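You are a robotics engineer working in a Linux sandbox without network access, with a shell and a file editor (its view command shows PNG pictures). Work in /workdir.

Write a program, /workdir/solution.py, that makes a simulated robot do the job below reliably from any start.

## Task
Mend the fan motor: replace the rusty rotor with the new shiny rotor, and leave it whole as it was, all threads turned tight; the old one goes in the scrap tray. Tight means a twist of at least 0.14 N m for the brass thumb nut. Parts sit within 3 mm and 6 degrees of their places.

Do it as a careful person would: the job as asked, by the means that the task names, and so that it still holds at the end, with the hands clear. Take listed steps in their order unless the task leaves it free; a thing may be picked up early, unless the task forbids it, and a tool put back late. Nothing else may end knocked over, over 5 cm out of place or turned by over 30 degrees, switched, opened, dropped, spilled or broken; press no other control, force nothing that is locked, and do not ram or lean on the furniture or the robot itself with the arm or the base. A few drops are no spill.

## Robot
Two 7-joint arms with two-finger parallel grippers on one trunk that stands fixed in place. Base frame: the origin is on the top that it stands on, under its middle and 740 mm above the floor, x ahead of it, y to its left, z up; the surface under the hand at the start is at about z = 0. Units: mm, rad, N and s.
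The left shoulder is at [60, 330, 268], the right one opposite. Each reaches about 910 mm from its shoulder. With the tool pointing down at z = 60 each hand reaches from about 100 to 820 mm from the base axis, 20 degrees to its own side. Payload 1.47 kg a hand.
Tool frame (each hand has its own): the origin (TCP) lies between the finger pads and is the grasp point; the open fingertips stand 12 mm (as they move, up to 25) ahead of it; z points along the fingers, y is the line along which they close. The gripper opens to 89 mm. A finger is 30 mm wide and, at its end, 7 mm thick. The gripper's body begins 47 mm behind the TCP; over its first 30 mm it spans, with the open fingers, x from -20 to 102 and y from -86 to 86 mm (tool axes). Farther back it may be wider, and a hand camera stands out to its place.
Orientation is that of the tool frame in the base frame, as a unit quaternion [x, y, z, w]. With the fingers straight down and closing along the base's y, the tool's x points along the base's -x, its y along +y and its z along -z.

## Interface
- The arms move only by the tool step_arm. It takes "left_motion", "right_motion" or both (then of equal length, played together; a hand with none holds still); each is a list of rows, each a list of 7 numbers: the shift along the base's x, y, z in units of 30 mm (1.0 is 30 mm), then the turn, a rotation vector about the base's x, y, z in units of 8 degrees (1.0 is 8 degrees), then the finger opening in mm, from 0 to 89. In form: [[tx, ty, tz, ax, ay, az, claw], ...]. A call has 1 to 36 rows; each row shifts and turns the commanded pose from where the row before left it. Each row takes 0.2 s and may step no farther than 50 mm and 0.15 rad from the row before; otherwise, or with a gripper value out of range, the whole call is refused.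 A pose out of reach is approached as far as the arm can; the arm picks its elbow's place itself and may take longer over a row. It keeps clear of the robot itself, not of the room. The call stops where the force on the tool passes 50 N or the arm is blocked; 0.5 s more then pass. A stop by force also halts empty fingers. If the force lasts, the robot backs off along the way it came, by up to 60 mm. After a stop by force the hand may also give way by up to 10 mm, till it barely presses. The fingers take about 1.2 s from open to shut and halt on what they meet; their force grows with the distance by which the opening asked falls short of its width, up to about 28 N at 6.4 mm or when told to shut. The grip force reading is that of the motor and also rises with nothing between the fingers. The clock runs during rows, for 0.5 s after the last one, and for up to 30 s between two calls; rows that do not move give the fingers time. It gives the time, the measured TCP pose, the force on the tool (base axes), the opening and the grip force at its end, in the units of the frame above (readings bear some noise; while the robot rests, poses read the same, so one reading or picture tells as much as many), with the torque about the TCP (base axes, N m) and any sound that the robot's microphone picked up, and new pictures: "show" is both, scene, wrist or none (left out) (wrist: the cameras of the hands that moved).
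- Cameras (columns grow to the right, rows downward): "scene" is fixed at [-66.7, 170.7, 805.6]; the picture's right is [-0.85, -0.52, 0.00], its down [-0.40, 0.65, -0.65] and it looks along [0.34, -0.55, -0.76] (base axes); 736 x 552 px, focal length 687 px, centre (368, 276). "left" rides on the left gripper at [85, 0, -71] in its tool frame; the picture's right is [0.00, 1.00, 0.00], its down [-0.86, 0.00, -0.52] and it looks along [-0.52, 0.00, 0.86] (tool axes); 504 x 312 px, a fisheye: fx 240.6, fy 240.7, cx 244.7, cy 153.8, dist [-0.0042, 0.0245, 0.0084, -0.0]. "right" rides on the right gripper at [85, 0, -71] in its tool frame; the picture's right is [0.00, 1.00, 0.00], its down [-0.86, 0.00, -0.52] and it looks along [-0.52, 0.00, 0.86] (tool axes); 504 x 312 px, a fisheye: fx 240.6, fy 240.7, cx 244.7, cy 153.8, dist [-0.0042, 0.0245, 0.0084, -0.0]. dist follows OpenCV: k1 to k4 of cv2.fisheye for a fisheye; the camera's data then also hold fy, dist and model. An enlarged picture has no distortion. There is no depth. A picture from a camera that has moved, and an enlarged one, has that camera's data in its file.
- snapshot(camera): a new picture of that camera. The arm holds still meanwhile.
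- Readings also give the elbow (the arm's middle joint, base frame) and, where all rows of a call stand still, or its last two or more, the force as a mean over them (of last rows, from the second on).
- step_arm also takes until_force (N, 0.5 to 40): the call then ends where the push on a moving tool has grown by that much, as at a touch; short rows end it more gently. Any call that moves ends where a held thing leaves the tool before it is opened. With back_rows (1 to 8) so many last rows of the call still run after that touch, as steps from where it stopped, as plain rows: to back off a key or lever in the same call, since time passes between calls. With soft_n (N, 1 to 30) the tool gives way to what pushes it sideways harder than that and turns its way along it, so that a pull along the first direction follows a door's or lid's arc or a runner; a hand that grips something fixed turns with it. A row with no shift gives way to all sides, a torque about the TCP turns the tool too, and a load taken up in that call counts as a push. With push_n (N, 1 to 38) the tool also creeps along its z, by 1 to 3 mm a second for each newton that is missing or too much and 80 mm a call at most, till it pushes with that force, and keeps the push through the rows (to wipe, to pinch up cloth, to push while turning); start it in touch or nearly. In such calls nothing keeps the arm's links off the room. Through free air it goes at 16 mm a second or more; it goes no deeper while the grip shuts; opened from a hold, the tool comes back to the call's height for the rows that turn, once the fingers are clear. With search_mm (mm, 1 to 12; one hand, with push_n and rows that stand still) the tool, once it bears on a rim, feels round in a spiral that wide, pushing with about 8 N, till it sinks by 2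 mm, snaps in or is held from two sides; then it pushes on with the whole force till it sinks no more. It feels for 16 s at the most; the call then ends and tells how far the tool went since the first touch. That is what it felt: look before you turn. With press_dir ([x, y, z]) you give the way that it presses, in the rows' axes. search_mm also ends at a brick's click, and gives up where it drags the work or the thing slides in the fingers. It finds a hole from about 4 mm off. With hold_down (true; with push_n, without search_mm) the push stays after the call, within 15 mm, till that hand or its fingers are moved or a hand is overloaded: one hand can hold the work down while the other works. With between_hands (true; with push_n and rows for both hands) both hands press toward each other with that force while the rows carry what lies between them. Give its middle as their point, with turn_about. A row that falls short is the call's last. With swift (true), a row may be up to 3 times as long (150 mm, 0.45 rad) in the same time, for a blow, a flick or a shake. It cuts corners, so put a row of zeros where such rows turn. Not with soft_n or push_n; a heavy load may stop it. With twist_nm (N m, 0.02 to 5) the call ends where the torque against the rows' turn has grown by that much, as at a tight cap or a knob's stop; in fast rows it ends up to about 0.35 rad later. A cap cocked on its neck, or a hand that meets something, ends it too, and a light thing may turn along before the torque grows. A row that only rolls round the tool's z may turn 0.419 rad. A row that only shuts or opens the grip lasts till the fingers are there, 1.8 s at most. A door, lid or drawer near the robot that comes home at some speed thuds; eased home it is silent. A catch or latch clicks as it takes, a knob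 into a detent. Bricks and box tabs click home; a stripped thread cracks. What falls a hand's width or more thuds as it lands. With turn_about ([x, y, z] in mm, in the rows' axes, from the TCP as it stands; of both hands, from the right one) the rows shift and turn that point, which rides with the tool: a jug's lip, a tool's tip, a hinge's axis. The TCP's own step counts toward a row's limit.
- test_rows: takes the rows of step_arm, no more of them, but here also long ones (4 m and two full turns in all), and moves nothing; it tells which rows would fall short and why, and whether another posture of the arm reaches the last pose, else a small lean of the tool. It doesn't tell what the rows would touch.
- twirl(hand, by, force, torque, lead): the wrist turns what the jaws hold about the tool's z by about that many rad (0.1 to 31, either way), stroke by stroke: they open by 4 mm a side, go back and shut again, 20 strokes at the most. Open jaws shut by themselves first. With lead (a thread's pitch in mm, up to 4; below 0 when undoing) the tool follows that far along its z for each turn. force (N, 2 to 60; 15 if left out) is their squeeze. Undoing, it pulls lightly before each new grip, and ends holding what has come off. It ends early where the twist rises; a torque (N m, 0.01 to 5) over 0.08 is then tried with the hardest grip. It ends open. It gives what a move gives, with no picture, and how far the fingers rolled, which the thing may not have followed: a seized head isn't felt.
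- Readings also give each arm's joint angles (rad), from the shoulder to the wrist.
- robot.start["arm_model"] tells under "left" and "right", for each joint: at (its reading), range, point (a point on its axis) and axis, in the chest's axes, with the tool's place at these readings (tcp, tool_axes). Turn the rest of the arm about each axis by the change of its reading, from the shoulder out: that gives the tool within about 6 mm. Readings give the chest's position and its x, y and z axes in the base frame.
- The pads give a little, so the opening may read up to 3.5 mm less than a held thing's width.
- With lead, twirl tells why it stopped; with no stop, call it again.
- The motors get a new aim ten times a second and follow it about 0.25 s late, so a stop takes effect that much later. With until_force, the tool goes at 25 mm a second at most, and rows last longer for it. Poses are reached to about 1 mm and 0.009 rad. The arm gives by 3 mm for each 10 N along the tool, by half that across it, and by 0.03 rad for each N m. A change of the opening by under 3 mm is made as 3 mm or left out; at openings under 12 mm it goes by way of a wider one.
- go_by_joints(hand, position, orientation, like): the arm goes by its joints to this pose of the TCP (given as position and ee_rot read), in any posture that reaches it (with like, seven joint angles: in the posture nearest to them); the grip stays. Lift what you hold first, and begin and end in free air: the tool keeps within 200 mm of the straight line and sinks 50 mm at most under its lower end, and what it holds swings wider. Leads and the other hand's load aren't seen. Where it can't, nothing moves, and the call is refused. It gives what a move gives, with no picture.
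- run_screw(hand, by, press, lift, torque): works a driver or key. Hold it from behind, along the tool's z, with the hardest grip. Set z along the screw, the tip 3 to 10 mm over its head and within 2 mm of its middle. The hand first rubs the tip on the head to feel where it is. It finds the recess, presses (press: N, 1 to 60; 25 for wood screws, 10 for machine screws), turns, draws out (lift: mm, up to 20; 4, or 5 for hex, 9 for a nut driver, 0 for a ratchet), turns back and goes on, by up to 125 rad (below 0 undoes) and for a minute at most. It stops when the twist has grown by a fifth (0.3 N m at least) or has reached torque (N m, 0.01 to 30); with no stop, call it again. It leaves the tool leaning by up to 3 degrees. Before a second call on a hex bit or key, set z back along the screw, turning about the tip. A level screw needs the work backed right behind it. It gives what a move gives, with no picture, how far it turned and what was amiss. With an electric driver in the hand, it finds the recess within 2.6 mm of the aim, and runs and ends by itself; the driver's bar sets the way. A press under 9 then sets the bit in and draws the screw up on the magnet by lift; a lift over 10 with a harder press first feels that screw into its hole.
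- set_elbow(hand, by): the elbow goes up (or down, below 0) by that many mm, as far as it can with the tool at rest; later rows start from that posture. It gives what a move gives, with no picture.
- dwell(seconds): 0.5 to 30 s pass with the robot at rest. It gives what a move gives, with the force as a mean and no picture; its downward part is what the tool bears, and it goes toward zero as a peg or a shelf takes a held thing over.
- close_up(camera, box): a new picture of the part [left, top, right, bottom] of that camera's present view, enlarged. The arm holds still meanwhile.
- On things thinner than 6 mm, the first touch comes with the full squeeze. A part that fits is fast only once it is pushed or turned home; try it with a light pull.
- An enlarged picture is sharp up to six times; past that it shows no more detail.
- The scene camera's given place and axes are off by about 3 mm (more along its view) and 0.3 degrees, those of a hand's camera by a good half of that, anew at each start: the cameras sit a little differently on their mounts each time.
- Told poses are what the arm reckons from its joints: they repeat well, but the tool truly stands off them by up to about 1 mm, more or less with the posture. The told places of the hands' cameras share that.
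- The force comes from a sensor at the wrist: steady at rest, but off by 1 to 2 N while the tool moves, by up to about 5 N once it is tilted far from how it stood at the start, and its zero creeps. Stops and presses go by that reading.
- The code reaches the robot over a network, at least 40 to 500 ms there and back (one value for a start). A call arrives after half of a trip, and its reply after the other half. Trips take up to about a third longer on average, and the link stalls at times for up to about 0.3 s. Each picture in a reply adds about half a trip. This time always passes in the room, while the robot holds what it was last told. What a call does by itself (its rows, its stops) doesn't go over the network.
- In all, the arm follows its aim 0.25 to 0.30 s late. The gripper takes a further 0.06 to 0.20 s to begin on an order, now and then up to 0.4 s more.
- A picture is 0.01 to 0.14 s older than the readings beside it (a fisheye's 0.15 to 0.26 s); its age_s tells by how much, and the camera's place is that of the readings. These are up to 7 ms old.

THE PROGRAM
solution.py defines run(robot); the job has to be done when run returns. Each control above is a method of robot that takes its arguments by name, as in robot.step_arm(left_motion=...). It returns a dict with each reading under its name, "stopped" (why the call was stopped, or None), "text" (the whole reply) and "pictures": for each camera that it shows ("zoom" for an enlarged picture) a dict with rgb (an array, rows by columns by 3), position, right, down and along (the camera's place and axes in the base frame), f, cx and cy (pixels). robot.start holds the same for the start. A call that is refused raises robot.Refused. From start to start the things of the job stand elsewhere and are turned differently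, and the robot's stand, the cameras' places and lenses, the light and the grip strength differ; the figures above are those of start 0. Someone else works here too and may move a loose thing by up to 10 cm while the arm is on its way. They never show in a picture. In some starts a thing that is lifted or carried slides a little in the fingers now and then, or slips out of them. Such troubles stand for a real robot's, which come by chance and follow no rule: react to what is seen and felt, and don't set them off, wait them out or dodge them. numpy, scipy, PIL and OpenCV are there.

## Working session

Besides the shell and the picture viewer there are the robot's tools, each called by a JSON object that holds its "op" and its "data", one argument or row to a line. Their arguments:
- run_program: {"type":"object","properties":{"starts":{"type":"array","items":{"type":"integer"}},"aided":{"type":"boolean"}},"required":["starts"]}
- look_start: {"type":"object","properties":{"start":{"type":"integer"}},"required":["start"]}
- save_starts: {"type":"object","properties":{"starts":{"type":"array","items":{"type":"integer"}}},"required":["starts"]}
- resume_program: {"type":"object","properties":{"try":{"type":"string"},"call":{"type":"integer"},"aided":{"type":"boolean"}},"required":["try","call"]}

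Start 0 reads:
t: 0.0
left_position: [384.7, -72.1, 367.6]
left_ee_rot: [0.001, 1.0, 0.0, 0.0]
left_contact_force: [0.0, 0.0, -0.1]
left_ft_torque: [0.0, 0.0, 0.0]
left_opening: 88.8
left_grip_force: 0.2
left_joint angles: [0.799, 0.152, 0.103, 1.457, -0.016, 1.534, -2.241]
left_elbow: [123.1, 258.1, 550.0]
right_position: [186.3, -710.2, 310.6]
right_ee_rot: [0.0, 1.0, -0.001, 0.0]
right_contact_force: [0.0, 0.0, 0.0]
right_ft_torque: [0.0, 0.01, 0.0]
right_opening: 88.8
right_grip_force: 0.0
right_joint angles: [-1.223, -0.267, -0.023, 2.08, -0.007, 1.326, 1.897]
right_elbow: [50.0, -304.9, 565.0]
chest position: [-0.1, -0.1, 268.0]
chest axes: [[1.0, -0.0004, 0.0], [0.0004, 1.0, 0.0], [0.0, 0.0, 1.0]]
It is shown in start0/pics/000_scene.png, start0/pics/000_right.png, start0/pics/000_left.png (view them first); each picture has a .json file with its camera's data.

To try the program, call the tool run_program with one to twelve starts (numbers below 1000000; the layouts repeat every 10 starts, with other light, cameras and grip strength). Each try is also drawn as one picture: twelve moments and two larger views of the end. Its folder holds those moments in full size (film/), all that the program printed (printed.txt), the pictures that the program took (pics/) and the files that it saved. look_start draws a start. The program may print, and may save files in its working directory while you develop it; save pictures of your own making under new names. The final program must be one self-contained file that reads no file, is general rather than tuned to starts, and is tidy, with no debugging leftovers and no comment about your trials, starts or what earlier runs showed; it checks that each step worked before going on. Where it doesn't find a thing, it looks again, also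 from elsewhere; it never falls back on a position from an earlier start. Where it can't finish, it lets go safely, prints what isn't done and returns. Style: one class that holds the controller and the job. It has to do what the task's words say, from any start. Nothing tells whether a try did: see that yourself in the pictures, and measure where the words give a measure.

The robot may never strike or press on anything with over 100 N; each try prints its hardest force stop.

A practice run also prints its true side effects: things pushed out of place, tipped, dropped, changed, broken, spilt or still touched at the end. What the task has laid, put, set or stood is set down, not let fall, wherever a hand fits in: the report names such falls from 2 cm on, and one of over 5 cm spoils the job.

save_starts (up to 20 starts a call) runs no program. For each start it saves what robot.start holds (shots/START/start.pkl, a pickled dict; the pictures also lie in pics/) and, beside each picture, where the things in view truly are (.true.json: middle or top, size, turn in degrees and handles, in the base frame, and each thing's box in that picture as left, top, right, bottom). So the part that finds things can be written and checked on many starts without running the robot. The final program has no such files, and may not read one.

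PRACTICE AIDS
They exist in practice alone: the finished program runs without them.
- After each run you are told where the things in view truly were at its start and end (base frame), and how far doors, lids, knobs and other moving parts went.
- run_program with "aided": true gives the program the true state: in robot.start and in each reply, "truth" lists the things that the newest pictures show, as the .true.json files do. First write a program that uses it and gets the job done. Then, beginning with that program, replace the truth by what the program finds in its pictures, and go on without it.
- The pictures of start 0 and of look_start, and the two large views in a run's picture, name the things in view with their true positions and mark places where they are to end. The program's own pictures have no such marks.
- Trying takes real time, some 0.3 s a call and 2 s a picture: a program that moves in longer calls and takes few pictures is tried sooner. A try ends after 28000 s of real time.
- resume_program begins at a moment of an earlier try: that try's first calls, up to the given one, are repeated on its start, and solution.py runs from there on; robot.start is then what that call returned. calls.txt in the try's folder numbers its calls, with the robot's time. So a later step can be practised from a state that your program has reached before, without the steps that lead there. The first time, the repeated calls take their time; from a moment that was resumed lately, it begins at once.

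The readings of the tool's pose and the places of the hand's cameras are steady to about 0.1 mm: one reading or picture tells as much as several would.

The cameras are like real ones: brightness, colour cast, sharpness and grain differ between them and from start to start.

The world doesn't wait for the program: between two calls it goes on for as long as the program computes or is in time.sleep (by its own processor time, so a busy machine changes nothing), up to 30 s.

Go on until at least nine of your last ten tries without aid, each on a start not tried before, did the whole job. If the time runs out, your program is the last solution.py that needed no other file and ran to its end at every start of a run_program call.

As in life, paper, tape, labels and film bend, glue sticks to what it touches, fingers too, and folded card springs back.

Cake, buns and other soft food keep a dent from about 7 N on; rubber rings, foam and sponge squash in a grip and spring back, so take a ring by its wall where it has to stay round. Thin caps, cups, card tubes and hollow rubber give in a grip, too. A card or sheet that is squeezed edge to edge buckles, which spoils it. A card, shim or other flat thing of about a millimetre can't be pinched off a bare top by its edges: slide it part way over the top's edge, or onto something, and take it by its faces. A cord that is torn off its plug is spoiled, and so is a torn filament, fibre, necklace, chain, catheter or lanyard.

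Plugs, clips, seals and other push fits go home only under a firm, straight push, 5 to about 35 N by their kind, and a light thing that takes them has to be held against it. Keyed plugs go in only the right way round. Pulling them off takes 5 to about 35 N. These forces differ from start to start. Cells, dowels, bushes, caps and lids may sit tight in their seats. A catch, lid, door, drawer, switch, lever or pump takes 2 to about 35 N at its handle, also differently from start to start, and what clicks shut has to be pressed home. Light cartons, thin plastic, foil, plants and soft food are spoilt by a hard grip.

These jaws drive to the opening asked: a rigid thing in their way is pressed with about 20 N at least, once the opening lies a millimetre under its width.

```bash
cd /workdir; ls -laR . | head -50; cat start0/pics/*.json; nproc; python3 -c "import cv2, scipy, numpy; print(cv2.__version__, scipy.__version__, numpy.__version__)"
```

```text
.:
total 16
drwxr-xr-x  4 agent agent 4096 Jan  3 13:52 .
drwxr-xr-x 22 root  root  4096 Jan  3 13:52 ..
drwxr-xr-x  2 agent agent 4096 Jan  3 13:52 pics
drwxr-xr-x  3 agent agent 4096 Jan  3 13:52 start0

./pics:
total 8
drwxr-xr-x 2 agent agent 4096 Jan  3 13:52 .
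drwxr-xr-x 4 agent agent 4096 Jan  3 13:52 ..

./start0:
total 12
drwxr-xr-x 3 agent agent 4096 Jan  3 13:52 .
drwxr-xr-x 4 agent agent 4096 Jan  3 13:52 ..
drwxr-xr-x 2 agent agent 4096 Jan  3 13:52 pics

./start0/pics:
total 1056
drwxr-xr-x 2 agent agent   4096 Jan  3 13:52 .
drwxr-xr-x 3 agent agent   4096 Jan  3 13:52 ..
-rw-r--r-- 1 agent agent    262 Jan  1  1970 000_left.json
-rw-r--r-- 1 agent agent 212100 Jan  1  1970 000_left.png
-rw-r--r-- 1 agent agent    268 Jan  1  1970 000_right.json
-rw-r--r-- 1 agent agent 252712 Jan  1  1970 000_right.png
-rw-r--r-- 1 agent agent    196 Jan  1  1970 000_scene.json
-rw-r--r-- 1 agent agent 590668 Jan  1  1970 000_scene.png
{"position": [299.1, -72.1, 439.9], "right": [0.0005, 1.0, -0.002], "down": [0.856, 0.0006, 0.517], "along": [0.517, -0.0019, -0.856], "f": 240.6, "cx": 244.7, "cy": 153.8, "fy": 240.7, "dist": [-0.0042, 0.0245, 0.0084, -0.0], "model": "fisheye", "age_s": 0.208}{"position": [100.8, -710.5, 380.8], "right": [-0.0008, 1.0, -0.003], "down": [0.8556, 0.0022, 0.5176], "along": [0.5176, -0.0021, -0.8556], "f": 240.6, "cx": 244.7, "cy": 153.8, "fy": 240.7, "dist": [-0.0042, 0.0245, 0.0084, -0.0], "model": "fisheye", "age_s": 0.249}{"position": [-66.7, 170.7, 805.6], "right": [-0.8537, -0.5208, 0.0], "down": [-0.3969, 0.6506, -0.6474], "along": [0.3372, -0.5527, -0.7621], "f": 687.4, "cx": 368.0, "cy": 276.0, "age_s": 0.117}2
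4.12.0 1.16.1 2.3.5
```

View /workdir/start0/pics/000_scene.png

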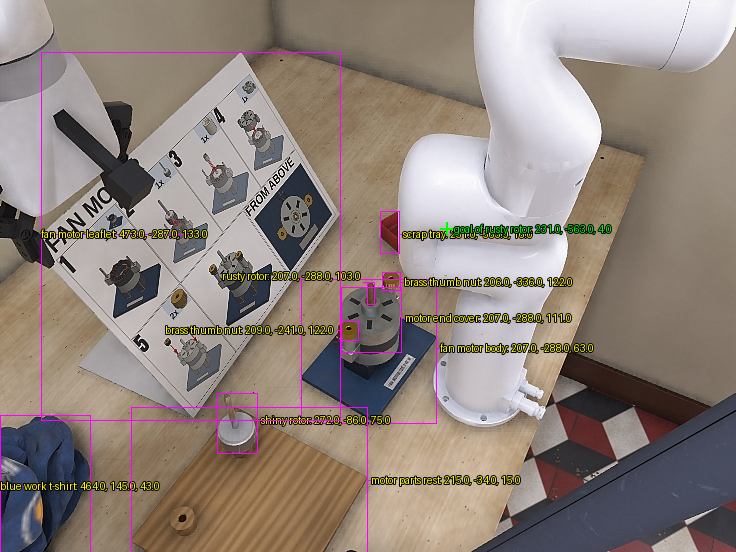

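View /workdir/start0/pics/000_right.png

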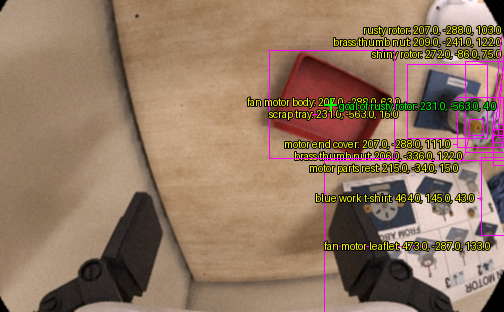

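View /workdir/start0/pics/000_left.png

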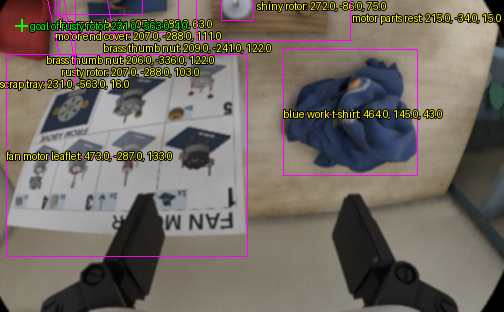

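{"op": "save_starts", "data": {
  "starts": [0,1,2,3,4,5,6,7,8,9,10,11,12,13,14,15,16,17,18,19]
}}

```text
shots/0: start.pkl, pics/000_scene.true.json, pics/000_right.true.json, pics/000_left.true.json
shots/1: start.pkl, pics/000_scene.true.json, pics/000_right.true.json, pics/000_left.true.json
shots/2: start.pkl, pics/000_scene.true.json, pics/000_right.true.json, pics/000_left.true.json
shots/3: start.pkl, pics/000_scene.true.json, pics/000_right.true.json, pics/000_left.true.json
shots/4: start.pkl, pics/000_scene.true.json, pics/000_right.true.json, pics/000_left.true.json
shots/5: start.pkl, pics/000_scene.true.json, pics/000_right.true.json, pics/000_left.true.json
shots/6: start.pkl, pics/000_scene.true.json, pics/000_right.true.json, pics/000_left.true.json
shots/7: start.pkl, pics/000_scene.true.json, pics/000_right.true.json, pics/000_left.true.json
shots/8: start.pkl, pics/000_scene.true.json, pics/000_right.true.json, pics/000_left.true.json
shots/9: start.pkl, pics/000_scene.true.json, pics/000_right.true.json, pics/000_left.true.json
shots/10: start.pkl, pics/000_scene.true.json, pics/000_right.true.json, pics/000_left.true.json
shots/11: start.pkl, pics/000_scene.true.json, pics/000_right.true.json, pics/000_left.true.json
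shots/12: start.pkl, pics/000_scene.true.json, pics/000_right.true.json, pics/000_left.true.json
shots/13: start.pkl, pics/000_scene.true.json, pics/000_right.true.json, pics/000_left.true.json
shots/14: start.pkl, pics/000_scene.true.json, pics/000_right.true.json, pics/000_left.true.json
shots/15: start.pkl, pics/000_scene.true.json, pics/000_right.true.json, pics/000_left.true.json
shots/16: start.pkl, pics/000_scene.true.json, pics/000_right.true.json, pics/000_left.true.json
shots/17: start.pkl, pics/000_scene.true.json, pics/000_right.true.json, pics/000_left.true.json
shots/18: start.pkl, pics/000_scene.true.json, pics/000_right.true.json, pics/000_left.true.json
shots/19: start.pkl, pics/000_scene.true.json, pics/000_right.true.json, pics/000_left.true.json
```

```bash
cd /workdir; ls shots/0 shots/0/pics; cat shots/0/pics/000_scene.true.json | python3 -m json.tool | tr -d '\n ' | fold -w 200; echo; python3 -c "
import pickle
s=pickle.load(open('shots/0/start.pkl','rb'))
for k,v in s.items():
    if k=='pictures':
        for c,p in v.items(): print(c,{a:(b if a!='rgb' else b.shape) for a,b in p.items()})
    else: print(k,repr(v))
"
```

```text
shots/0:
pics
start.pkl

shots/0/pics:
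000_left.json
000_left.png
000_left.true.json
000_right.json
000_right.png
000_right.true.json
000_scene.json
000_scene.png
000_scene.true.json
{"time_s":0.0,"things":[{"name":"fanmotorbody","centre":[207.0,-288.0,63.0],"size":[160.0,120.0,125.0],"yaw":-92.0,"tilt":0,"foot_top_z":[0.0,125.0],"box":[301,279,436,423]},{"name":"shinyrotor","cent
re":[272.0,-86.0,75.0],"size":[44.0,44.0,125.0],"yaw":-88.0,"tilt":0,"foot_top_z":[12.0,137.0],"box":[217,393,257,453]},{"name":"motorendcover","centre":[207.0,-288.0,111.0],"size":[111.0,76.0,42.0],"
yaw":-92.0,"tilt":0,"foot_top_z":[90.0,132.0],"box":[341,287,401,352]},{"name":"brassthumbnut","centre":[209.0,-241.0,122.0],"size":[22.0,22.0,15.0],"yaw":-92.0,"tilt":0,"foot_top_z":[115.0,130.0],"bo
x":[340,321,358,340]},{"name":"brassthumbnut","centre":[206.0,-336.0,122.0],"size":[22.0,22.0,15.0],"yaw":-92.0,"tilt":0,"foot_top_z":[115.0,130.0],"box":[382,272,400,290]},{"name":"rustyrotor","centr
e":[207.0,-288.0,103.0],"size":[44.0,44.0,125.0],"yaw":-92.0,"tilt":0,"foot_top_z":[40.0,165.0],"box":[367,282,374,304]},{"name":"scraptray","top":[231.0,-563.0,4.0],"size":[174.0,124.0],"yaw":-109.0}
,{"name":"scraptray","centre":[231.0,-563.0,16.0],"size":[180.0,130.0,32.0],"yaw":-109.0,"tilt":0,"foot_top_z":[0.0,32.0],"box":[380,211,399,253]},{"name":"fanmotorleaflet","centre":[473.0,-287.0,133.
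0],"size":[420.0,193.0,265.0],"yaw":-84.0,"tilt":0,"foot_top_z":[0.0,265.0],"box":[41,52,340,420]},{"name":"blueworkt-shirt","centre":[464.0,145.0,43.0],"corners":[[347.0,229.0,2.0],[462.0,11.0,33.0],
[595.0,100.0,6.0],[460.0,287.0,3.0]],"top_z":158.0,"own_corners":[[587.0,86.0,2.0],[471.0,148.0,1.0],[486.0,278.0,1.0],[481.0,35.0,1.0]],"lies_open":0.14,"neck":[345.0,170.0,4.0],"box":[0,415,90,552]}
,{"name":"motorpartsrest","centre":[215.0,-34.0,15.0],"size":[200.0,200.0,30.0],"yaw":-88.0,"tilt":0,"foot_top_z":[0.0,30.0],"box":[131,407,367,552]}]}
stopped None
text 't: 0.0\nleft_position: [384.7, -72.1, 367.6]\nleft_ee_rot: [0.001, 1.0, 0.0, 0.0]\nleft_contact_force: [0.0, 0.0, -0.1]\nleft_ft_torque: [0.0, 0.0, 0.0]\nleft_opening: 88.8\nleft_grip_force: 0.2\nleft_joint angles: [0.799, 0.152, 0.103, 1.457, -0.016, 1.534, -2.241]\nleft_elbow: [123.1, 258.1, 550.0]\nright_position: [186.3, -710.2, 310.6]\nright_ee_rot: [0.0, 1.0, -0.001, 0.0]\nright_contact_force: [0.0, 0.0, 0.0]\nright_ft_torque: [0.0, 0.01, 0.0]\nright_opening: 88.8\nright_grip_force: 0.0\nright_joint angles: [-1.223, -0.267, -0.023, 2.08, -0.007, 1.326, 1.897]\nright_elbow: [50.0, -304.9, 565.0]\nchest position: [-0.1, -0.1, 268.0]\nchest axes: [[1.0, -0.0004, 0.0], [0.0004, 1.0, 0.0], [0.0, 0.0, 1.0]]'
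t 0.0
left_position [384.7, -72.1, 367.6]
left_ee_rot [0.001, 1.0, 0.0, 0.0]
left_contact_force [0.0, 0.0, -0.1]
left_ft_torque [0.0, 0.0, 0.0]
left_opening 88.8
left_grip_force 0.2
left_joint angles [0.799, 0.152, 0.103, 1.457, -0.016, 1.534, -2.241]
left_elbow [123.1, 258.1, 550.0]
right_position [186.3, -710.2, 310.6]
right_ee_rot [0.0, 1.0, -0.001, 0.0]
right_contact_force [0.0, 0.0, 0.0]
right_ft_torque [0.0, 0.01, 0.0]
right_opening 88.8
right_grip_force 0.0
right_joint angles [-1.223, -0.267, -0.023, 2.08, -0.007, 1.326, 1.897]
right_elbow [50.0, -304.9, 565.0]
chest position [-0.1, -0.1, 268.0]
chest axes [[1.0, -0.0004, 0.0], [0.0004, 1.0, 0.0], [0.0, 0.0, 1.0]]
scene {'position': array([-66.7, 170.7, 805.6]), 'right': array([-0.8537, -0.5208,  0.    ]), 'down': array([-0.3969,  0.6506, -0.6474]), 'along': array([ 0.3372, -0.5527, -0.7621]), 'f': 687.4, 'cx': 368.0, 'cy': 276.0, 'age_s': 0.117, 'rgb': (552, 736, 3)}
right {'position': array([ 100.8, -710.5,  380.8]), 'right': array([-8.e-04,  1.e+00, -3.e-03]), 'down': array([0.8556, 0.0022, 0.5176]), 'along': array([ 0.5176, -0.0021, -0.8556]), 'f': 240.6, 'cx': 244.7, 'cy': 153.8, 'fy': 240.7, 'dist': array([-0.0042,  0.0245,  0.0084, -0.    ]), 'model': 'fisheye', 'age_s': 0.249, 'rgb': (312, 504, 3)}
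left {'position': array([299.1, -72.1, 439.9]), 'right': array([ 5.e-04,  1.e+00, -2.e-03]), 'down': array([8.56e-01, 6.00e-04, 5.17e-01]), 'along': array([ 0.517 , -0.0019, -0.856 ]), 'f': 240.6, 'cx': 244.7, 'cy': 153.8, 'fy': 240.7, 'dist': array([-0.0042,  0.0245,  0.0084, -0.    ]), 'model': 'fisheye', 'age_s': 0.208, 'rgb': (312, 504, 3)}
arm_model {'left': {'at': [0.79936, 0.15097, 0.10332, 1.45752, -0.01501, 1.5338, -2.24048], 'range': [[-3.05433, 3.05433], [-2.02458, 2.05949], [-3.05433, 3.05433], [-0.05236, 3.15905], [-3.05433, 3.05433], [-1.65806, 3.10669], [-3.05433, 3.05433]], 'point': [[60.0, 330.0, 0.0], [60.0, 330.0, 0.0], [90.7, 298.4, 289.7], [122.8, 257.6, 281.8], [337.8, -12.5, 346.6], [337.8, -12.5, 346.6], [384.8, -72.1, 249.6]], 'axis': [[0.0, 0.0, -1.0], [0.7169, 0.6972, 0.0], [-0.1049, 0.1079, -0.9886], [0.7842, 0.6203, -0.0155], [-0.6195, 0.7841, 0.037], [0.7846, 0.62, -0.0005], [0.0004, 0.0004, 1.0]], 'slides': [False, False, False, False, False, False, False], 'tcp': [384.8, -72.2, 99.8], 'tool_axes': [[-1.0, 0.001, 0.0004], [0.001, 1.0, -0.0004], [-0.0004, -0.0004, -1.0]]}, 'right': {'at': [-1.22382, -0.26704, -0.02234, 2.08131, -0.00628, 1.32593, 1.89735], 'range': [[-3.05433, 3.05433], [-2.02458, 2.05949], [-3.05433, 3.05433], [-0.05236, 3.15905], [-3.05433, 3.05433], [-1.65806, 3.10669], [-3.05433, 3.05433]], 'point': [[60.0, -330.0, 0.0], [60.0, -330.0, 0.0], [33.7, -257.3, 282.7], [49.8, -305.3, 296.5], [162.1, -638.0, 289.1], [162.1, -638.0, 289.1], [186.5, -710.1, 192.2]], 'axis': [[0.0, 0.0, 1.0], [0.9404, 0.34, 0.0], [-0.0897, 0.2481, 0.9646], [0.9475, 0.3197, 0.0059], [0.3116, -0.9191, -0.2412], [0.947, 0.3211, -0.0002], [0.0003, -0.0013, -1.0]], 'slides': [False, False, False, False, False, False, False], 'tcp': [186.6, -710.3, 42.4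], 'tool_axes': [[-1.0, -0.0004, -0.0003], [-0.0004, 1.0, -0.0013], [0.0003, -0.0013, -1.0]]}}
```

```bash
cd /workdir; mkdir -p tmp; python3 -c "
import pickle, json, numpy as np
from PIL import Image
for s in range(20):
    d=pickle.load(open(f'shots/{s}/start.pkl','rb'))
    print('==',s, d['left_position'],d['right_position'], d['pictures']['scene']['position'], d['pictures']['scene']['f'], d['chest position'])
    seen={}
    for c in ['scene','left','right']:
        for t in json.load(open(f'shots/{s}/pics/000_{c}.true.json'))['things']:
            if 'centre' in t: seen[(t['name'],tuple(t['centre']))]=t
    for k,t in sorted(seen.items()): print('   ',t['name'],t['centre'],t.get('size'),t.get('yaw'),t.get('foot_top_z'))
" | head -150
python3 -c "
import pickle, numpy as np
from PIL import Image
for n,rng in enumerate([range(0,4),range(4,8),range(8,12)]):
    W=Image.new('RGB',(736*2,552*2))
    for i,s in enumerate(rng):
        d=pickle.load(open(f'/workdir/shots/{s}/start.pkl','rb'))
        W.paste(Image.fromarray(d['pictures']['scene']['rgb']),(736*(i%2),552*(i//2)))
    W.save(f'/workdir/tmp/scenes{n}.png')
"
```

```text
== 0 [384.7, -72.1, 367.6] [186.3, -710.2, 310.6] [-66.7 170.7 805.6] 687.4 [-0.1, -0.1, 268.0]
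    blue work t-shirt [464.0, 145.0, 43.0] None None None
    brass thumb nut [206.0, -336.0, 122.0] [22.0, 22.0, 15.0] -92.0 [115.0, 130.0]
    brass thumb nut [209.0, -241.0, 122.0] [22.0, 22.0, 15.0] -92.0 [115.0, 130.0]
    fan motor body [207.0, -288.0, 63.0] [160.0, 120.0, 125.0] -92.0 [0.0, 125.0]
    fan motor leaflet [473.0, -287.0, 133.0] [420.0, 193.0, 265.0] -84.0 [0.0, 265.0]
    motor end cover [207.0, -288.0, 111.0] [111.0, 76.0, 42.0] -92.0 [90.0, 132.0]
    motor parts rest [215.0, -34.0, 15.0] [200.0, 200.0, 30.0] -88.0 [0.0, 30.0]
    rusty rotor [207.0, -288.0, 103.0] [44.0, 44.0, 125.0] -92.0 [40.0, 165.0]
    scrap tray [231.0, -563.0, 16.0] [180.0, 130.0, 32.0] -109.0 [0.0, 32.0]
    shiny rotor [272.0, -86.0, 75.0] [44.0, 44.0, 125.0] -88.0 [12.0, 137.0]
== 1 [462.1, -27.7, 351.4] [356.2, -483.7, 379.7] [-173.4  315.4  731.1] 645.2 [0.0, -0.1, 268.0]
    brass thumb nut [188.0, -109.0, 122.0] [22.0, 22.0, 15.0] -91.0 [115.0, 130.0]
    brass thumb nut [191.0, -13.0, 122.0] [22.0, 22.0, 15.0] -91.0 [115.0, 130.0]
    fan motor body [189.0, -61.0, 63.0] [160.0, 120.0, 125.0] -91.0 [0.0, 125.0]
    fan motor leaflet [422.0, -18.0, 133.0] [420.0, 193.0, 265.0] -80.0 [0.0, 265.0]
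    motor end cover [189.0, -61.0, 111.0] [111.0, 76.0, 42.0] -91.0 [90.0, 132.0]
    rusty rotor [189.0, -61.0, 103.0] [44.0, 44.0, 125.0] -91.0 [40.0, 165.0]
    scrap tray [250.0, -376.0, 16.0] [180.0, 130.0, 32.0] -84.0 [0.0, 32.0]
    shiny rotor [203.0, 101.0, 75.0] [44.0, 44.0, 125.0] -85.0 [12.0, 137.0]
== 2 [384.6, -74.1, 376.1] [408.7, -493.4, 289.4] [  52.9 -792.3  860.3] 741.6 [0.0, 0.0, 268.0]
    blue work t-shirt [457.0, 137.0, 43.0] None None None
    brass thumb nut [258.0, -234.0, 122.0] [22.0, 22.0, 15.0] -86.0 [115.0, 130.0]
    brass thumb nut [265.0, -329.0, 122.0] [22.0, 22.0, 15.0] -86.0 [115.0, 130.0]
    fan motor body [261.0, -281.0, 63.0] [160.0, 120.0, 125.0] -86.0 [0.0, 125.0]
    fan motor leaflet [465.0, -229.0, 133.0] [420.0, 193.0, 265.0] -82.0 [0.0, 265.0]
    motor end cover [261.0, -281.0, 111.0] [111.0, 76.0, 42.0] -86.0 [90.0, 132.0]
    motor parts rest [201.0, -15.0, 15.0] [200.0, 200.0, 30.0] -76.0 [0.0, 30.0]
    rusty rotor [261.0, -281.0, 103.0] [44.0, 44.0, 125.0] -86.0 [40.0, 165.0]
    scrap tray [269.0, -518.0, 16.0] [180.0, 130.0, 32.0] -81.0 [0.0, 32.0]
    shiny rotor [268.0, -54.0, 75.0] [44.0, 44.0, 125.0] -76.0 [12.0, 137.0]
== 3 [318.7, -35.2, 394.7] [549.6, -330.0, 356.8] [-58.8 263.6 837.6] 611.8 [-0.0, -0.0, 268.0]
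    brass thumb nut [168.0, -101.0, 122.0] [22.0, 22.0, 15.0] -70.0 [115.0, 130.0]
    brass thumb nut [201.0, -191.0, 122.0] [22.0, 22.0, 15.0] -70.0 [115.0, 130.0]
    fan motor body [185.0, -146.0, 63.0] [160.0, 120.0, 125.0] -70.0 [0.0, 125.0]
    fan motor leaflet [430.0, -140.0, 133.0] [420.0, 193.0, 265.0] -96.0 [0.0, 265.0]
    motor end cover [185.0, -146.0, 111.0] [111.0, 76.0, 42.0] -70.0 [90.0, 132.0]
    motor parts rest [192.0, 152.0, 15.0] [200.0, 200.0, 30.0] -87.0 [0.0, 30.0]
    rusty rotor [185.0, -146.0, 103.0] [44.0, 44.0, 125.0] -70.0 [40.0, 165.0]
    shiny rotor [251.0, 100.0, 75.0] [44.0, 44.0, 125.0] -87.0 [12.0, 137.0]
== 4 [362.8, 287.5, 341.4] [389.6, -40.1, 325.8] [-191.2  448.9  836.3] 758.3 [-0.0, 0.0, 268.0]
    blue work t-shirt [518.0, 467.0, 43.0] None None None
    brass thumb nut [214.0, 141.0, 122.0] [22.0, 22.0, 15.0] -84.0 [115.0, 130.0]
    brass thumb nut [225.0, 45.0, 122.0] [22.0, 22.0, 15.0] -84.0 [115.0, 130.0]
    fan motor body [219.0, 93.0, 63.0] [160.0, 120.0, 125.0] -84.0 [0.0, 125.0]
    fan motor leaflet [451.0, 85.0, 133.0] [420.0, 193.0, 265.0] -94.0 [0.0, 265.0]
    motor end cover [219.0, 93.0, 111.0] [111.0, 76.0, 42.0] -84.0 [90.0, 132.0]
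    motor parts rest [235.0, 387.0, 15.0] [200.0, 200.0, 30.0] -94.0 [0.0, 30.0]
    rusty rotor [219.0, 93.0, 103.0] [44.0, 44.0, 125.0] -84.0 [40.0, 165.0]
    scrap tray [186.0, -169.0, 16.0] [180.0, 130.0, 32.0] -93.0 [0.0, 32.0]
    shiny rotor [286.0, 328.0, 75.0] [44.0, 44.0, 125.0] -94.0 [12.0, 137.0]
== 5 [389.7, -38.9, 331.2] [358.3, -408.8, 318.8] [-36.4 143.3 839.7] 758.3 [-0.0, 0.2, 267.9]
    blue work t-shirt [443.0, 166.0, 43.0] None None None
    brass thumb nut [209.0, -309.0, 122.0] [22.0, 22.0, 15.0] -92.0 [115.0, 130.0]
    brass thumb nut [212.0, -213.0, 122.0] [22.0, 22.0, 15.0] -92.0 [115.0, 130.0]
    fan motor body [210.0, -261.0, 63.0] [160.0, 120.0, 125.0] -92.0 [0.0, 125.0]
    fan motor leaflet [485.0, -229.0, 133.0] [420.0, 193.0, 265.0] -87.0 [0.0, 265.0]
    motor end cover [210.0, -261.0, 111.0] [111.0, 76.0, 42.0] -92.0 [90.0, 132.0]
    motor parts rest [186.0, -37.0, 15.0] [200.0, 200.0, 30.0] -70.0 [0.0, 30.0]
    rusty rotor [210.0, -261.0, 103.0] [44.0, 44.0, 125.0] -92.0 [40.0, 165.0]
    scrap tray [253.0, -564.0, 16.0] [180.0, 130.0, 32.0] -86.0 [0.0, 32.0]
    shiny rotor [257.0, -70.0, 75.0] [44.0, 44.0, 125.0] -70.0 [12.0, 137.0]
== 6 [462.3, -25.4, 330.6] [406.0, -495.4, 301.4] [-176.5  154.3  755.5] 758.3 [0.2, 0.0, 268.0]
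    blue work t-shirt [462.0, 152.0, 43.0] None None None
    brass thumb nut [242.0, -217.0, 122.0] [22.0, 22.0, 15.0] -78.0 [115.0, 130.0]
    brass thumb nut [262.0, -311.0, 122.0] [22.0, 22.0, 15.0] -78.0 [115.0, 130.0]
    fan motor body [252.0, -264.0, 63.0] [160.0, 120.0, 125.0] -78.0 [0.0, 125.0]
    fan motor leaflet [456.0, -293.0, 133.0] [420.0, 193.0, 265.0] -88.0 [0.0, 265.0]
    motor end cover [252.0, -264.0, 111.0] [111.0, 76.0, 42.0] -78.0 [90.0, 132.0]
    motor parts rest [185.0, -30.0, 15.0] [200.0, 200.0, 30.0] -90.0 [0.0, 30.0]
    rusty rotor [252.0, -264.0, 103.0] [44.0, 44.0, 125.0] -78.0 [40.0, 165.0]
    scrap tray [281.0, -554.0, 16.0] [180.0, 130.0, 32.0] -91.0 [0.0, 32.0]
    shiny rotor [240.0, -85.0, 75.0] [44.0, 44.0, 125.0] -90.0 [12.0, 137.0]
== 7 [389.0, -44.8, 288.8] [68.6, -730.2, 331.4] [-795.8  781.4  706.7] 758.3 [-0.1, -0.1, 268.1]
    blue work t-shirt [473.0, 119.0, 43.0] None None None
    brass thumb nut [194.0, -275.0, 122.0] [22.0, 22.0, 15.0] -78.0 [115.0, 130.0]
    brass thumb nut [215.0, -368.0, 122.0] [22.0, 22.0, 15.0] -78.0 [115.0, 130.0]
    fan motor body [205.0, -322.0, 63.0] [160.0, 120.0, 125.0] -78.0 [0.0, 125.0]
    fan motor leaflet [470.0, -298.0, 133.0] [420.0, 193.0, 265.0] -73.0 [0.0, 265.0]
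    motor end cover [205.0, -322.0, 111.0] [111.0, 76.0, 42.0] -78.0 [90.0, 132.0]
    motor parts rest [171.0, -57.0, 15.0] [200.0, 200.0, 30.0] -87.0 [0.0, 30.0]
    rusty rotor [205.0, -322.0, 103.0] [44.0, 44.0, 125.0] -78.0 [40.0, 165.0]
    scrap tray [202.0, -551.0, 16.0] [180.0, 130.0, 32.0] -66.0 [0.0, 32.0]
    shiny rotor [229.0, -110.0, 75.0] [44.0, 44.0, 125.0] -87.0 [12.0, 137.0]
== 8 [462.5, -4.7, 327.0] [186.1, -710.0, 346.4] [-203.   269.5  662.6] 627.3 [0.1, -0.1, 268.0]
    blue work t-shirt [458.0, 139.0, 43.0] None None None
    brass thumb nut [220.0, -350.0, 122.0] [22.0, 22.0, 15.0] -104.0 [115.0, 130.0]
    brass thumb nut [243.0, -257.0, 122.0] [22.0, 22.0, 15.0] -104.0 [115.0, 130.0]
    fan motor body [232.0, -304.0, 63.0] [160.0, 120.0, 125.0] -104.0 [0.0, 125.0]
    fan motor leaflet [470.0, -291.0, 133.0] [420.0, 193.0, 265.0] -81.0 [0.0, 265.0]
    motor end cover [232.0, -304.0, 111.0] [111.0, 76.0, 42.0] -104.0 [90.0, 132.0]
    motor parts rest [197.0, -28.0, 15.0] [200.0, 200.0, 30.0] -77.0 [0.0, 30.0]
    rusty rotor [232.0, -304.0, 103.0] [44.0, 44.0, 125.0] -104.0 [40.0, 165.0]
    scrap tray [231.0, -517.0, 16.0] [180.0, 130.0, 32.0] -87.0 [0.0, 32.0]
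    shiny rotor [263.0, -70.0, 75.0] [44.0, 44.0, 125.0] -77.0 [12.0, 137.0]
== 9 [364.3, 143.1, 375.6] [549.8, -330.6, 357.2] [ 54.2 845.2 408.8] 758.3 [-0.2, -0.1, 268.2]
    brass thumb nut [208.0, -1.0, 122.0] [22.0, 22.0, 15.0] -112.0 [115.0, 130.0]
    brass thumb nut [245.0, 88.0, 122.0] [22.0, 22.0, 15.0] -112.0 [115.0, 130.0]
    fan motor body [226.0, 43.0, 63.0] [160.0, 120.0, 125.0] -112.0 [0.0, 125.0]
    fan motor leaflet [459.0, 43.0, 133.0] [420.0, 193.0, 265.0] -99.0 [0.0, 265.0]
    motor end cover [226.0, 43.0, 111.0] [111.0, 76.0, 42.0] -112.0 [90.0, 132.0]
    motor parts rest [224.0, 305.0, 15.0] [200.0, 200.0, 30.0] -92.0 [0.0, 30.0]
    rusty rotor [226.0, 43.0, 103.0] [44.0, 44.0, 125.0] -112.0 [40.0, 165.0]
    shiny rotor [277.0, 247.0, 75.0] [44.0, 44.0, 125.0] -92.0 [12.0, 137.0]
== 10 [462.3, -6.4, 285.9] [186.1, -710.5, 377.6] [-605.2  439.5  650.4] 758.3 [0.0, -0.1, 268.0]
    blue work t-shirt [464.0, 145.0, 43.0] None None None
    brass thumb nut [206.0, -336.0, 122.0] [22.0, 22.0, 15.0] -92.0 [115.0, 130.0]
    brass thumb nut [209.0, -241.0, 122.0] [22.0, 22.0, 15.0] -92.0 [115.0, 130.0]
    fan motor body [207.0, -288.0, 63.0] [160.0, 120.0, 125.0] -92.0 [0.0, 125.0]
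    fan motor leaflet [473.0, -287.0, 133.0] [420.0, 193.0, 265.0] -84.0 [0.0, 265.0]
    motor end cover [207.0, -288.0, 111.0] [111.0, 76.0, 42.0] -92.0 [90.0, 132.0]
    motor parts rest [215.0, -34.0, 15.0] [200.0, 200.0, 30.0] -88.0 [0.0, 30.0]
    rusty rotor [207.0, -288.0, 103.0] [44.0, 44.0, 125.0] -92.0 [40.0, 165.0]
    scrap tray [231.0, -563.0, 16.0] [180.0, 130.0, 32.0] -109.0 [0.0, 32.0]
    shiny rotor [272.0, -86.0, 75.0] [44.0, 44.0, 125.0] -88.0 [12.0, 137.0]
== 11 [386.7, -63.4, 338.1] [345.9, -522.4, 353.6] [-113.6  284.9  815.5] 610.7 [-0.1, -0.1, 268.0]
    brass thumb nut [188.0, -109.0, 122.0] [22.0, 22.0, 15.0] -91.0 [115.0, 130.0]
    brass thumb nut [191.0, -13.0, 122.0] [22.0, 22.0, 15.0] -91.0 [115.0, 130.0]
    fan motor body [189.0, -61.0, 63.0] [160.0, 120.0, 125.0] -91.0 [0.0, 125.0]
    fan motor leaflet [422.0, -18.0, 133.0] [420.0, 193.0, 265.0] -80.0 [0.0, 265.0]
    motor end cover [189.0, -61.0, 111.0] [111.0, 76.0, 42.0] -91.0 [90.0, 132.0]
    rusty rotor [189.0, -61.0, 103.0] [44.0, 44.0, 125.0] -91.0 [40.0, 165.0]
    scrap tray [250.0, -376.0, 16.0] [180.0, 130.0, 32.0] -84.0 [0.0, 32.0]
    shiny rotor [203.0, 101.0, 75.0] [44.0, 44.0, 125.0] -85.0 [12.0, 137.0]
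== 12 [389.7, -41.8, 320.0] [343.5, -508.9, 313.0] [-288.9  536.6  816.6] 758.3 [-0.1, -0.0, 268.0]
    blue work t-shirt [457.0, 137.0, 43.0] None None None
    brass thumb nut [258.0, -234.0, 122.0] [22.0, 22.0, 15.0] -86.0 [115.0, 130.0]
    brass thumb nut [265.0, -329.0, 122.0] [22.0, 22.0, 15.0] -86.0 [115.0, 130.0]
    fan motor body [261.0, -281.0, 63.0] [160.0, 120.0, 125.0] -86.0 [0.0, 125.0]
    fan motor leaflet [465.0, -229.0, 133.0] [420.0, 193.0, 265.0] -82.0 [0.0, 265.0]
    motor end cover [261.0, -281.0, 111.0] [111.0, 76.0, 42.0] -86.0 [90.0, 132.0]
    motor parts rest [201.0, -15.0, 15.0] [200.0, 200.0, 30.0] -76.0 [0.0, 30.0]
    rusty rotor [261.0, -281.0, 103.0] [44.0, 44.0, 125.0] -86.0 [40.0, 165.0]
    scrap tray [269.0, -518.0, 16.0] [180.0, 130.0, 32.0] -81.0 [0.0, 32.0]
    shiny rotor [268.0, -54.0, 75.0] [44.0, 44.0, 125.0] -76.0 [12.0, 137.0]
== 13 [387.0, -59.2, 287.2] [433.7, -329.9, 287.2] [-132.9  240.9  848.2] 758.3 [0.2, -0.2, 267.9]
    blue work t-shirt [481.0, 287.0, 43.0] None None None
    brass thumb nut [168.0, -101.0, 122.0] [22.0, 22.0, 15.0] -70.0 [115.0, 130.0]
    brass thumb nut [201.0, -191.0, 122.0] [22.0, 22.0, 15.0] -70.0 [115.0, 130.0]
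    fan motor body [185.0, -146.0, 63.0] [160.0, 120.0, 125.0] -70.0 [0.0, 125.0]
    fan motor leaflet [430.0, -140.0, 133.0] [420.0, 193.0, 265.0] -96.0 [0.0, 265.0]
    motor end cover [185.0, -146.0, 111.0] [111.0, 76.0, 42.0] -70.0 [90.0, 132.0]
    motor parts rest [192.0, 152.0, 15.0] [200.0, 200.0, 30.0] -87.0 [0.0, 30.0]
    rusty rotor [185.0, -146.0, 103.0] [44.0, 44.0, 125.0] -70.0 [40.0, 165.0]
    scrap tray [192.0, -399.0, 16.0] [180.0, 130.0, 32.0] -89.0 [0.0, 32.0]
    shiny rotor [251.0, 100.0, 75.0] [44.0, 44.0, 125.0] -87.0 [12.0, 137.0]
== 14 [379.6, 264.0, 292.2] [382.9, -82.1, 308.0] [-110.9  181.7  975. ] 748.9 [-0.2, 0.1, 268.3]
    blue work t-shirt [518.0, 467.0, 43.0] None None None
    brass thumb nut [214.0, 141.0, 122.0] [22.0, 22.0, 15.0] -84.0 [115.0, 130.0]
    brass thumb nut [225.0, 45.0, 122.0] [22.0, 22.0, 15.0] -84.0 [115.0, 130.0]
```

View /workdir/tmp/scenes0.png

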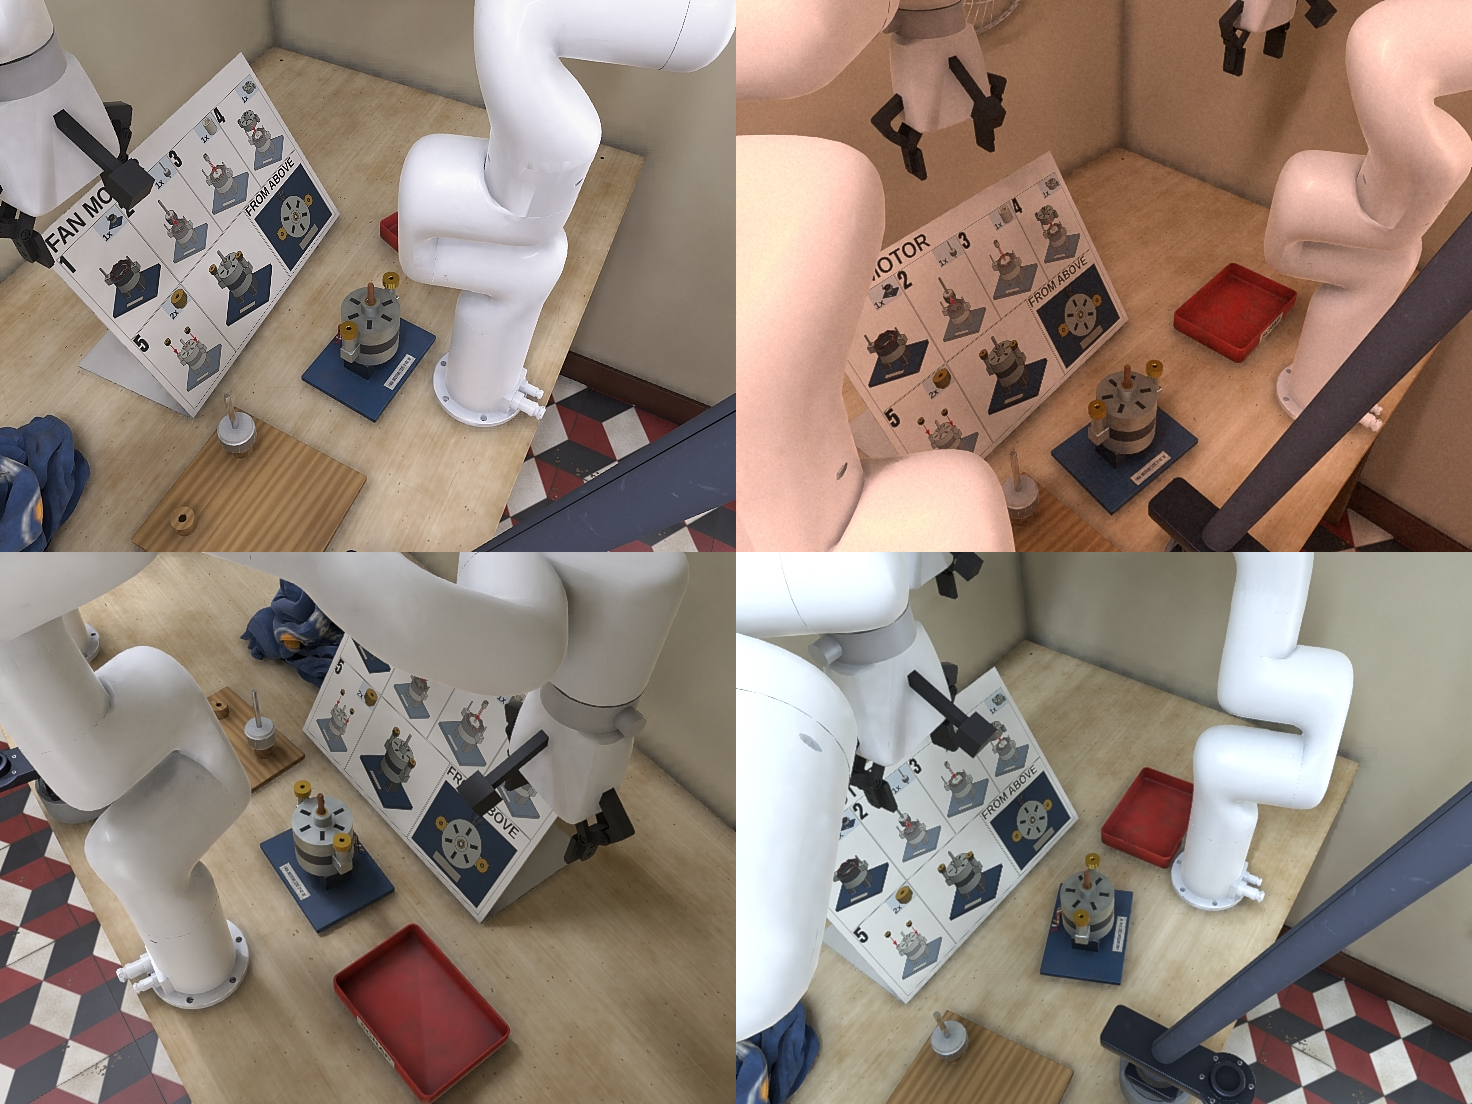

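View /workdir/tmp/scenes1.png

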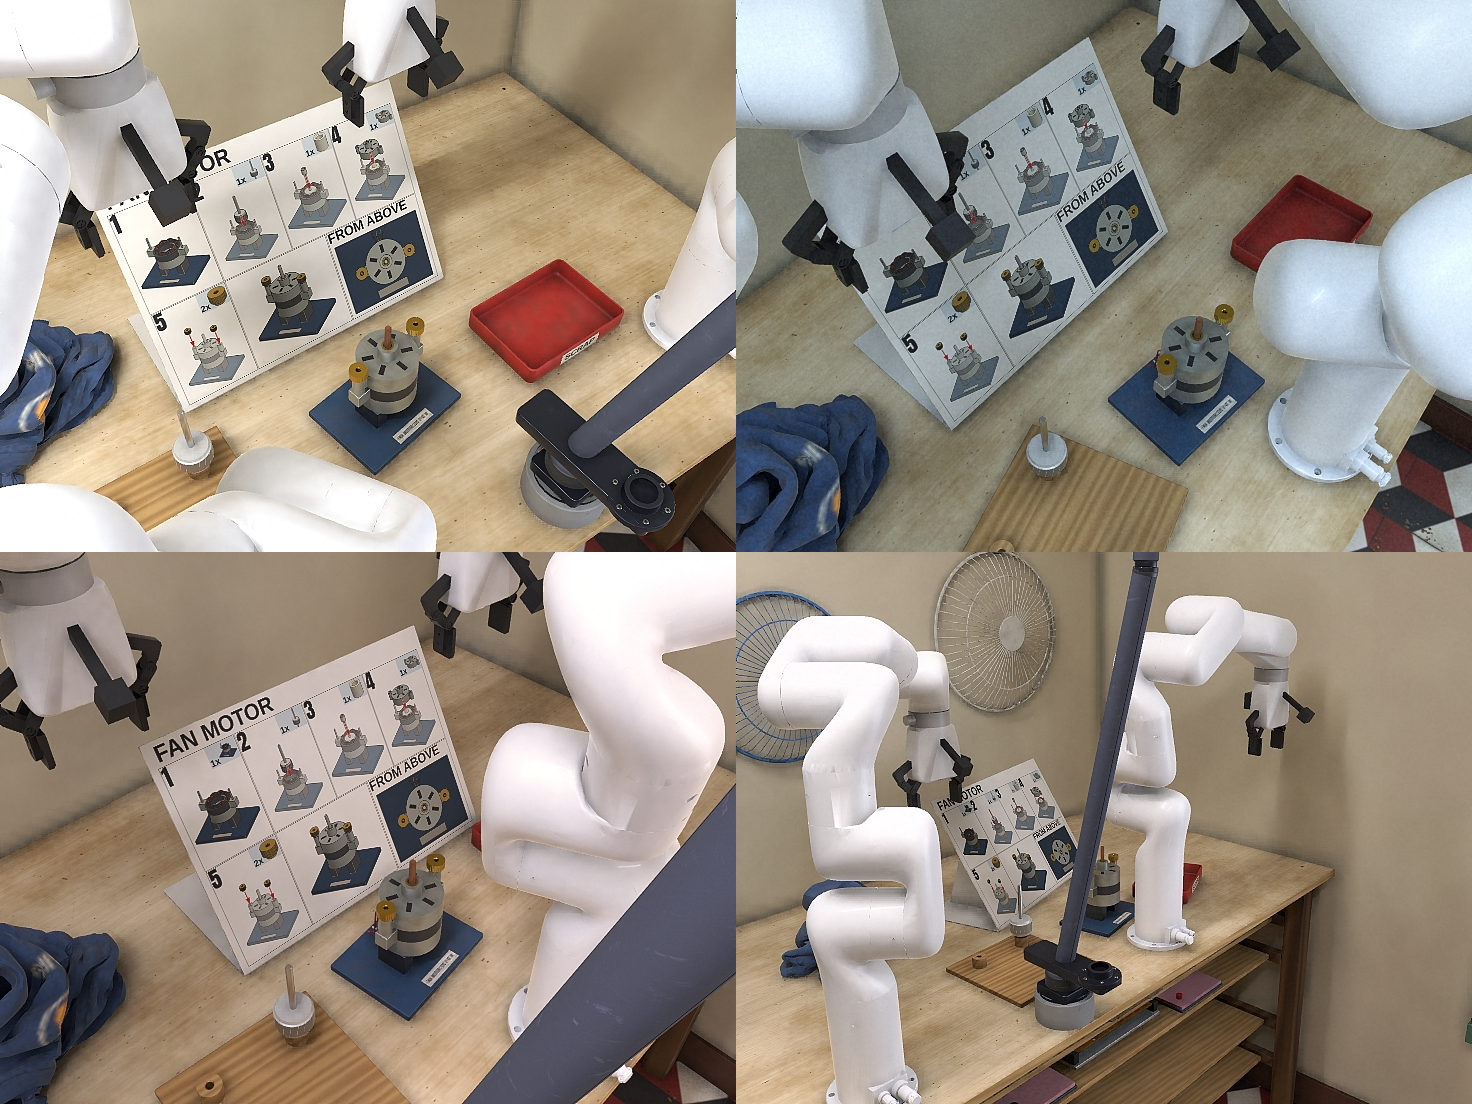

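View /workdir/tmp/scenes2.png

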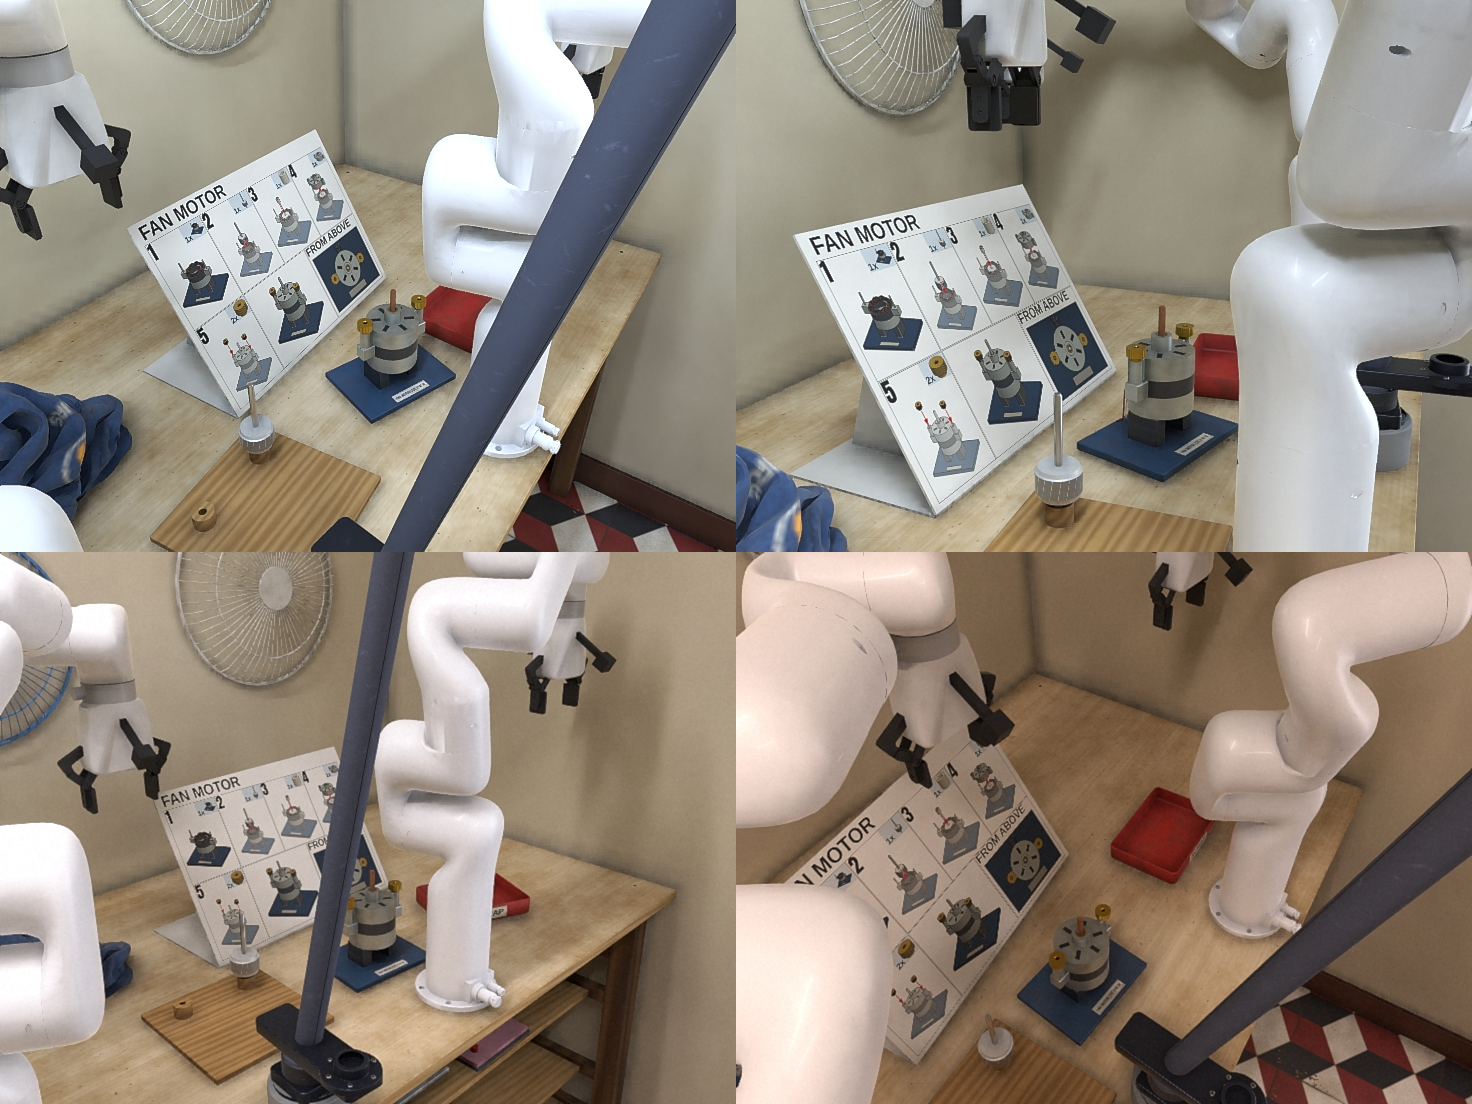

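```bash
cd /workdir; cat > solution.py <<'EOF'
import numpy as np
def run(robot):
    for box in ([50,170,250,320],[170,180,370,330],[100,300,300,450],[210,270,390,405],[330,290,530,440],[270,380,410,485], [130,220,220,310],[220,210,310,290]):
        r=robot.close_up(camera="scene",box=box)
        print({k:(v if k!='rgb' else v.shape) for k,v in r['pictures']['zoom'].items()})
        print(r['text'])
    print(robot.start.get('truth'))
    print([x for x in dir(robot)])
EOF
```

```text
(no output)
```

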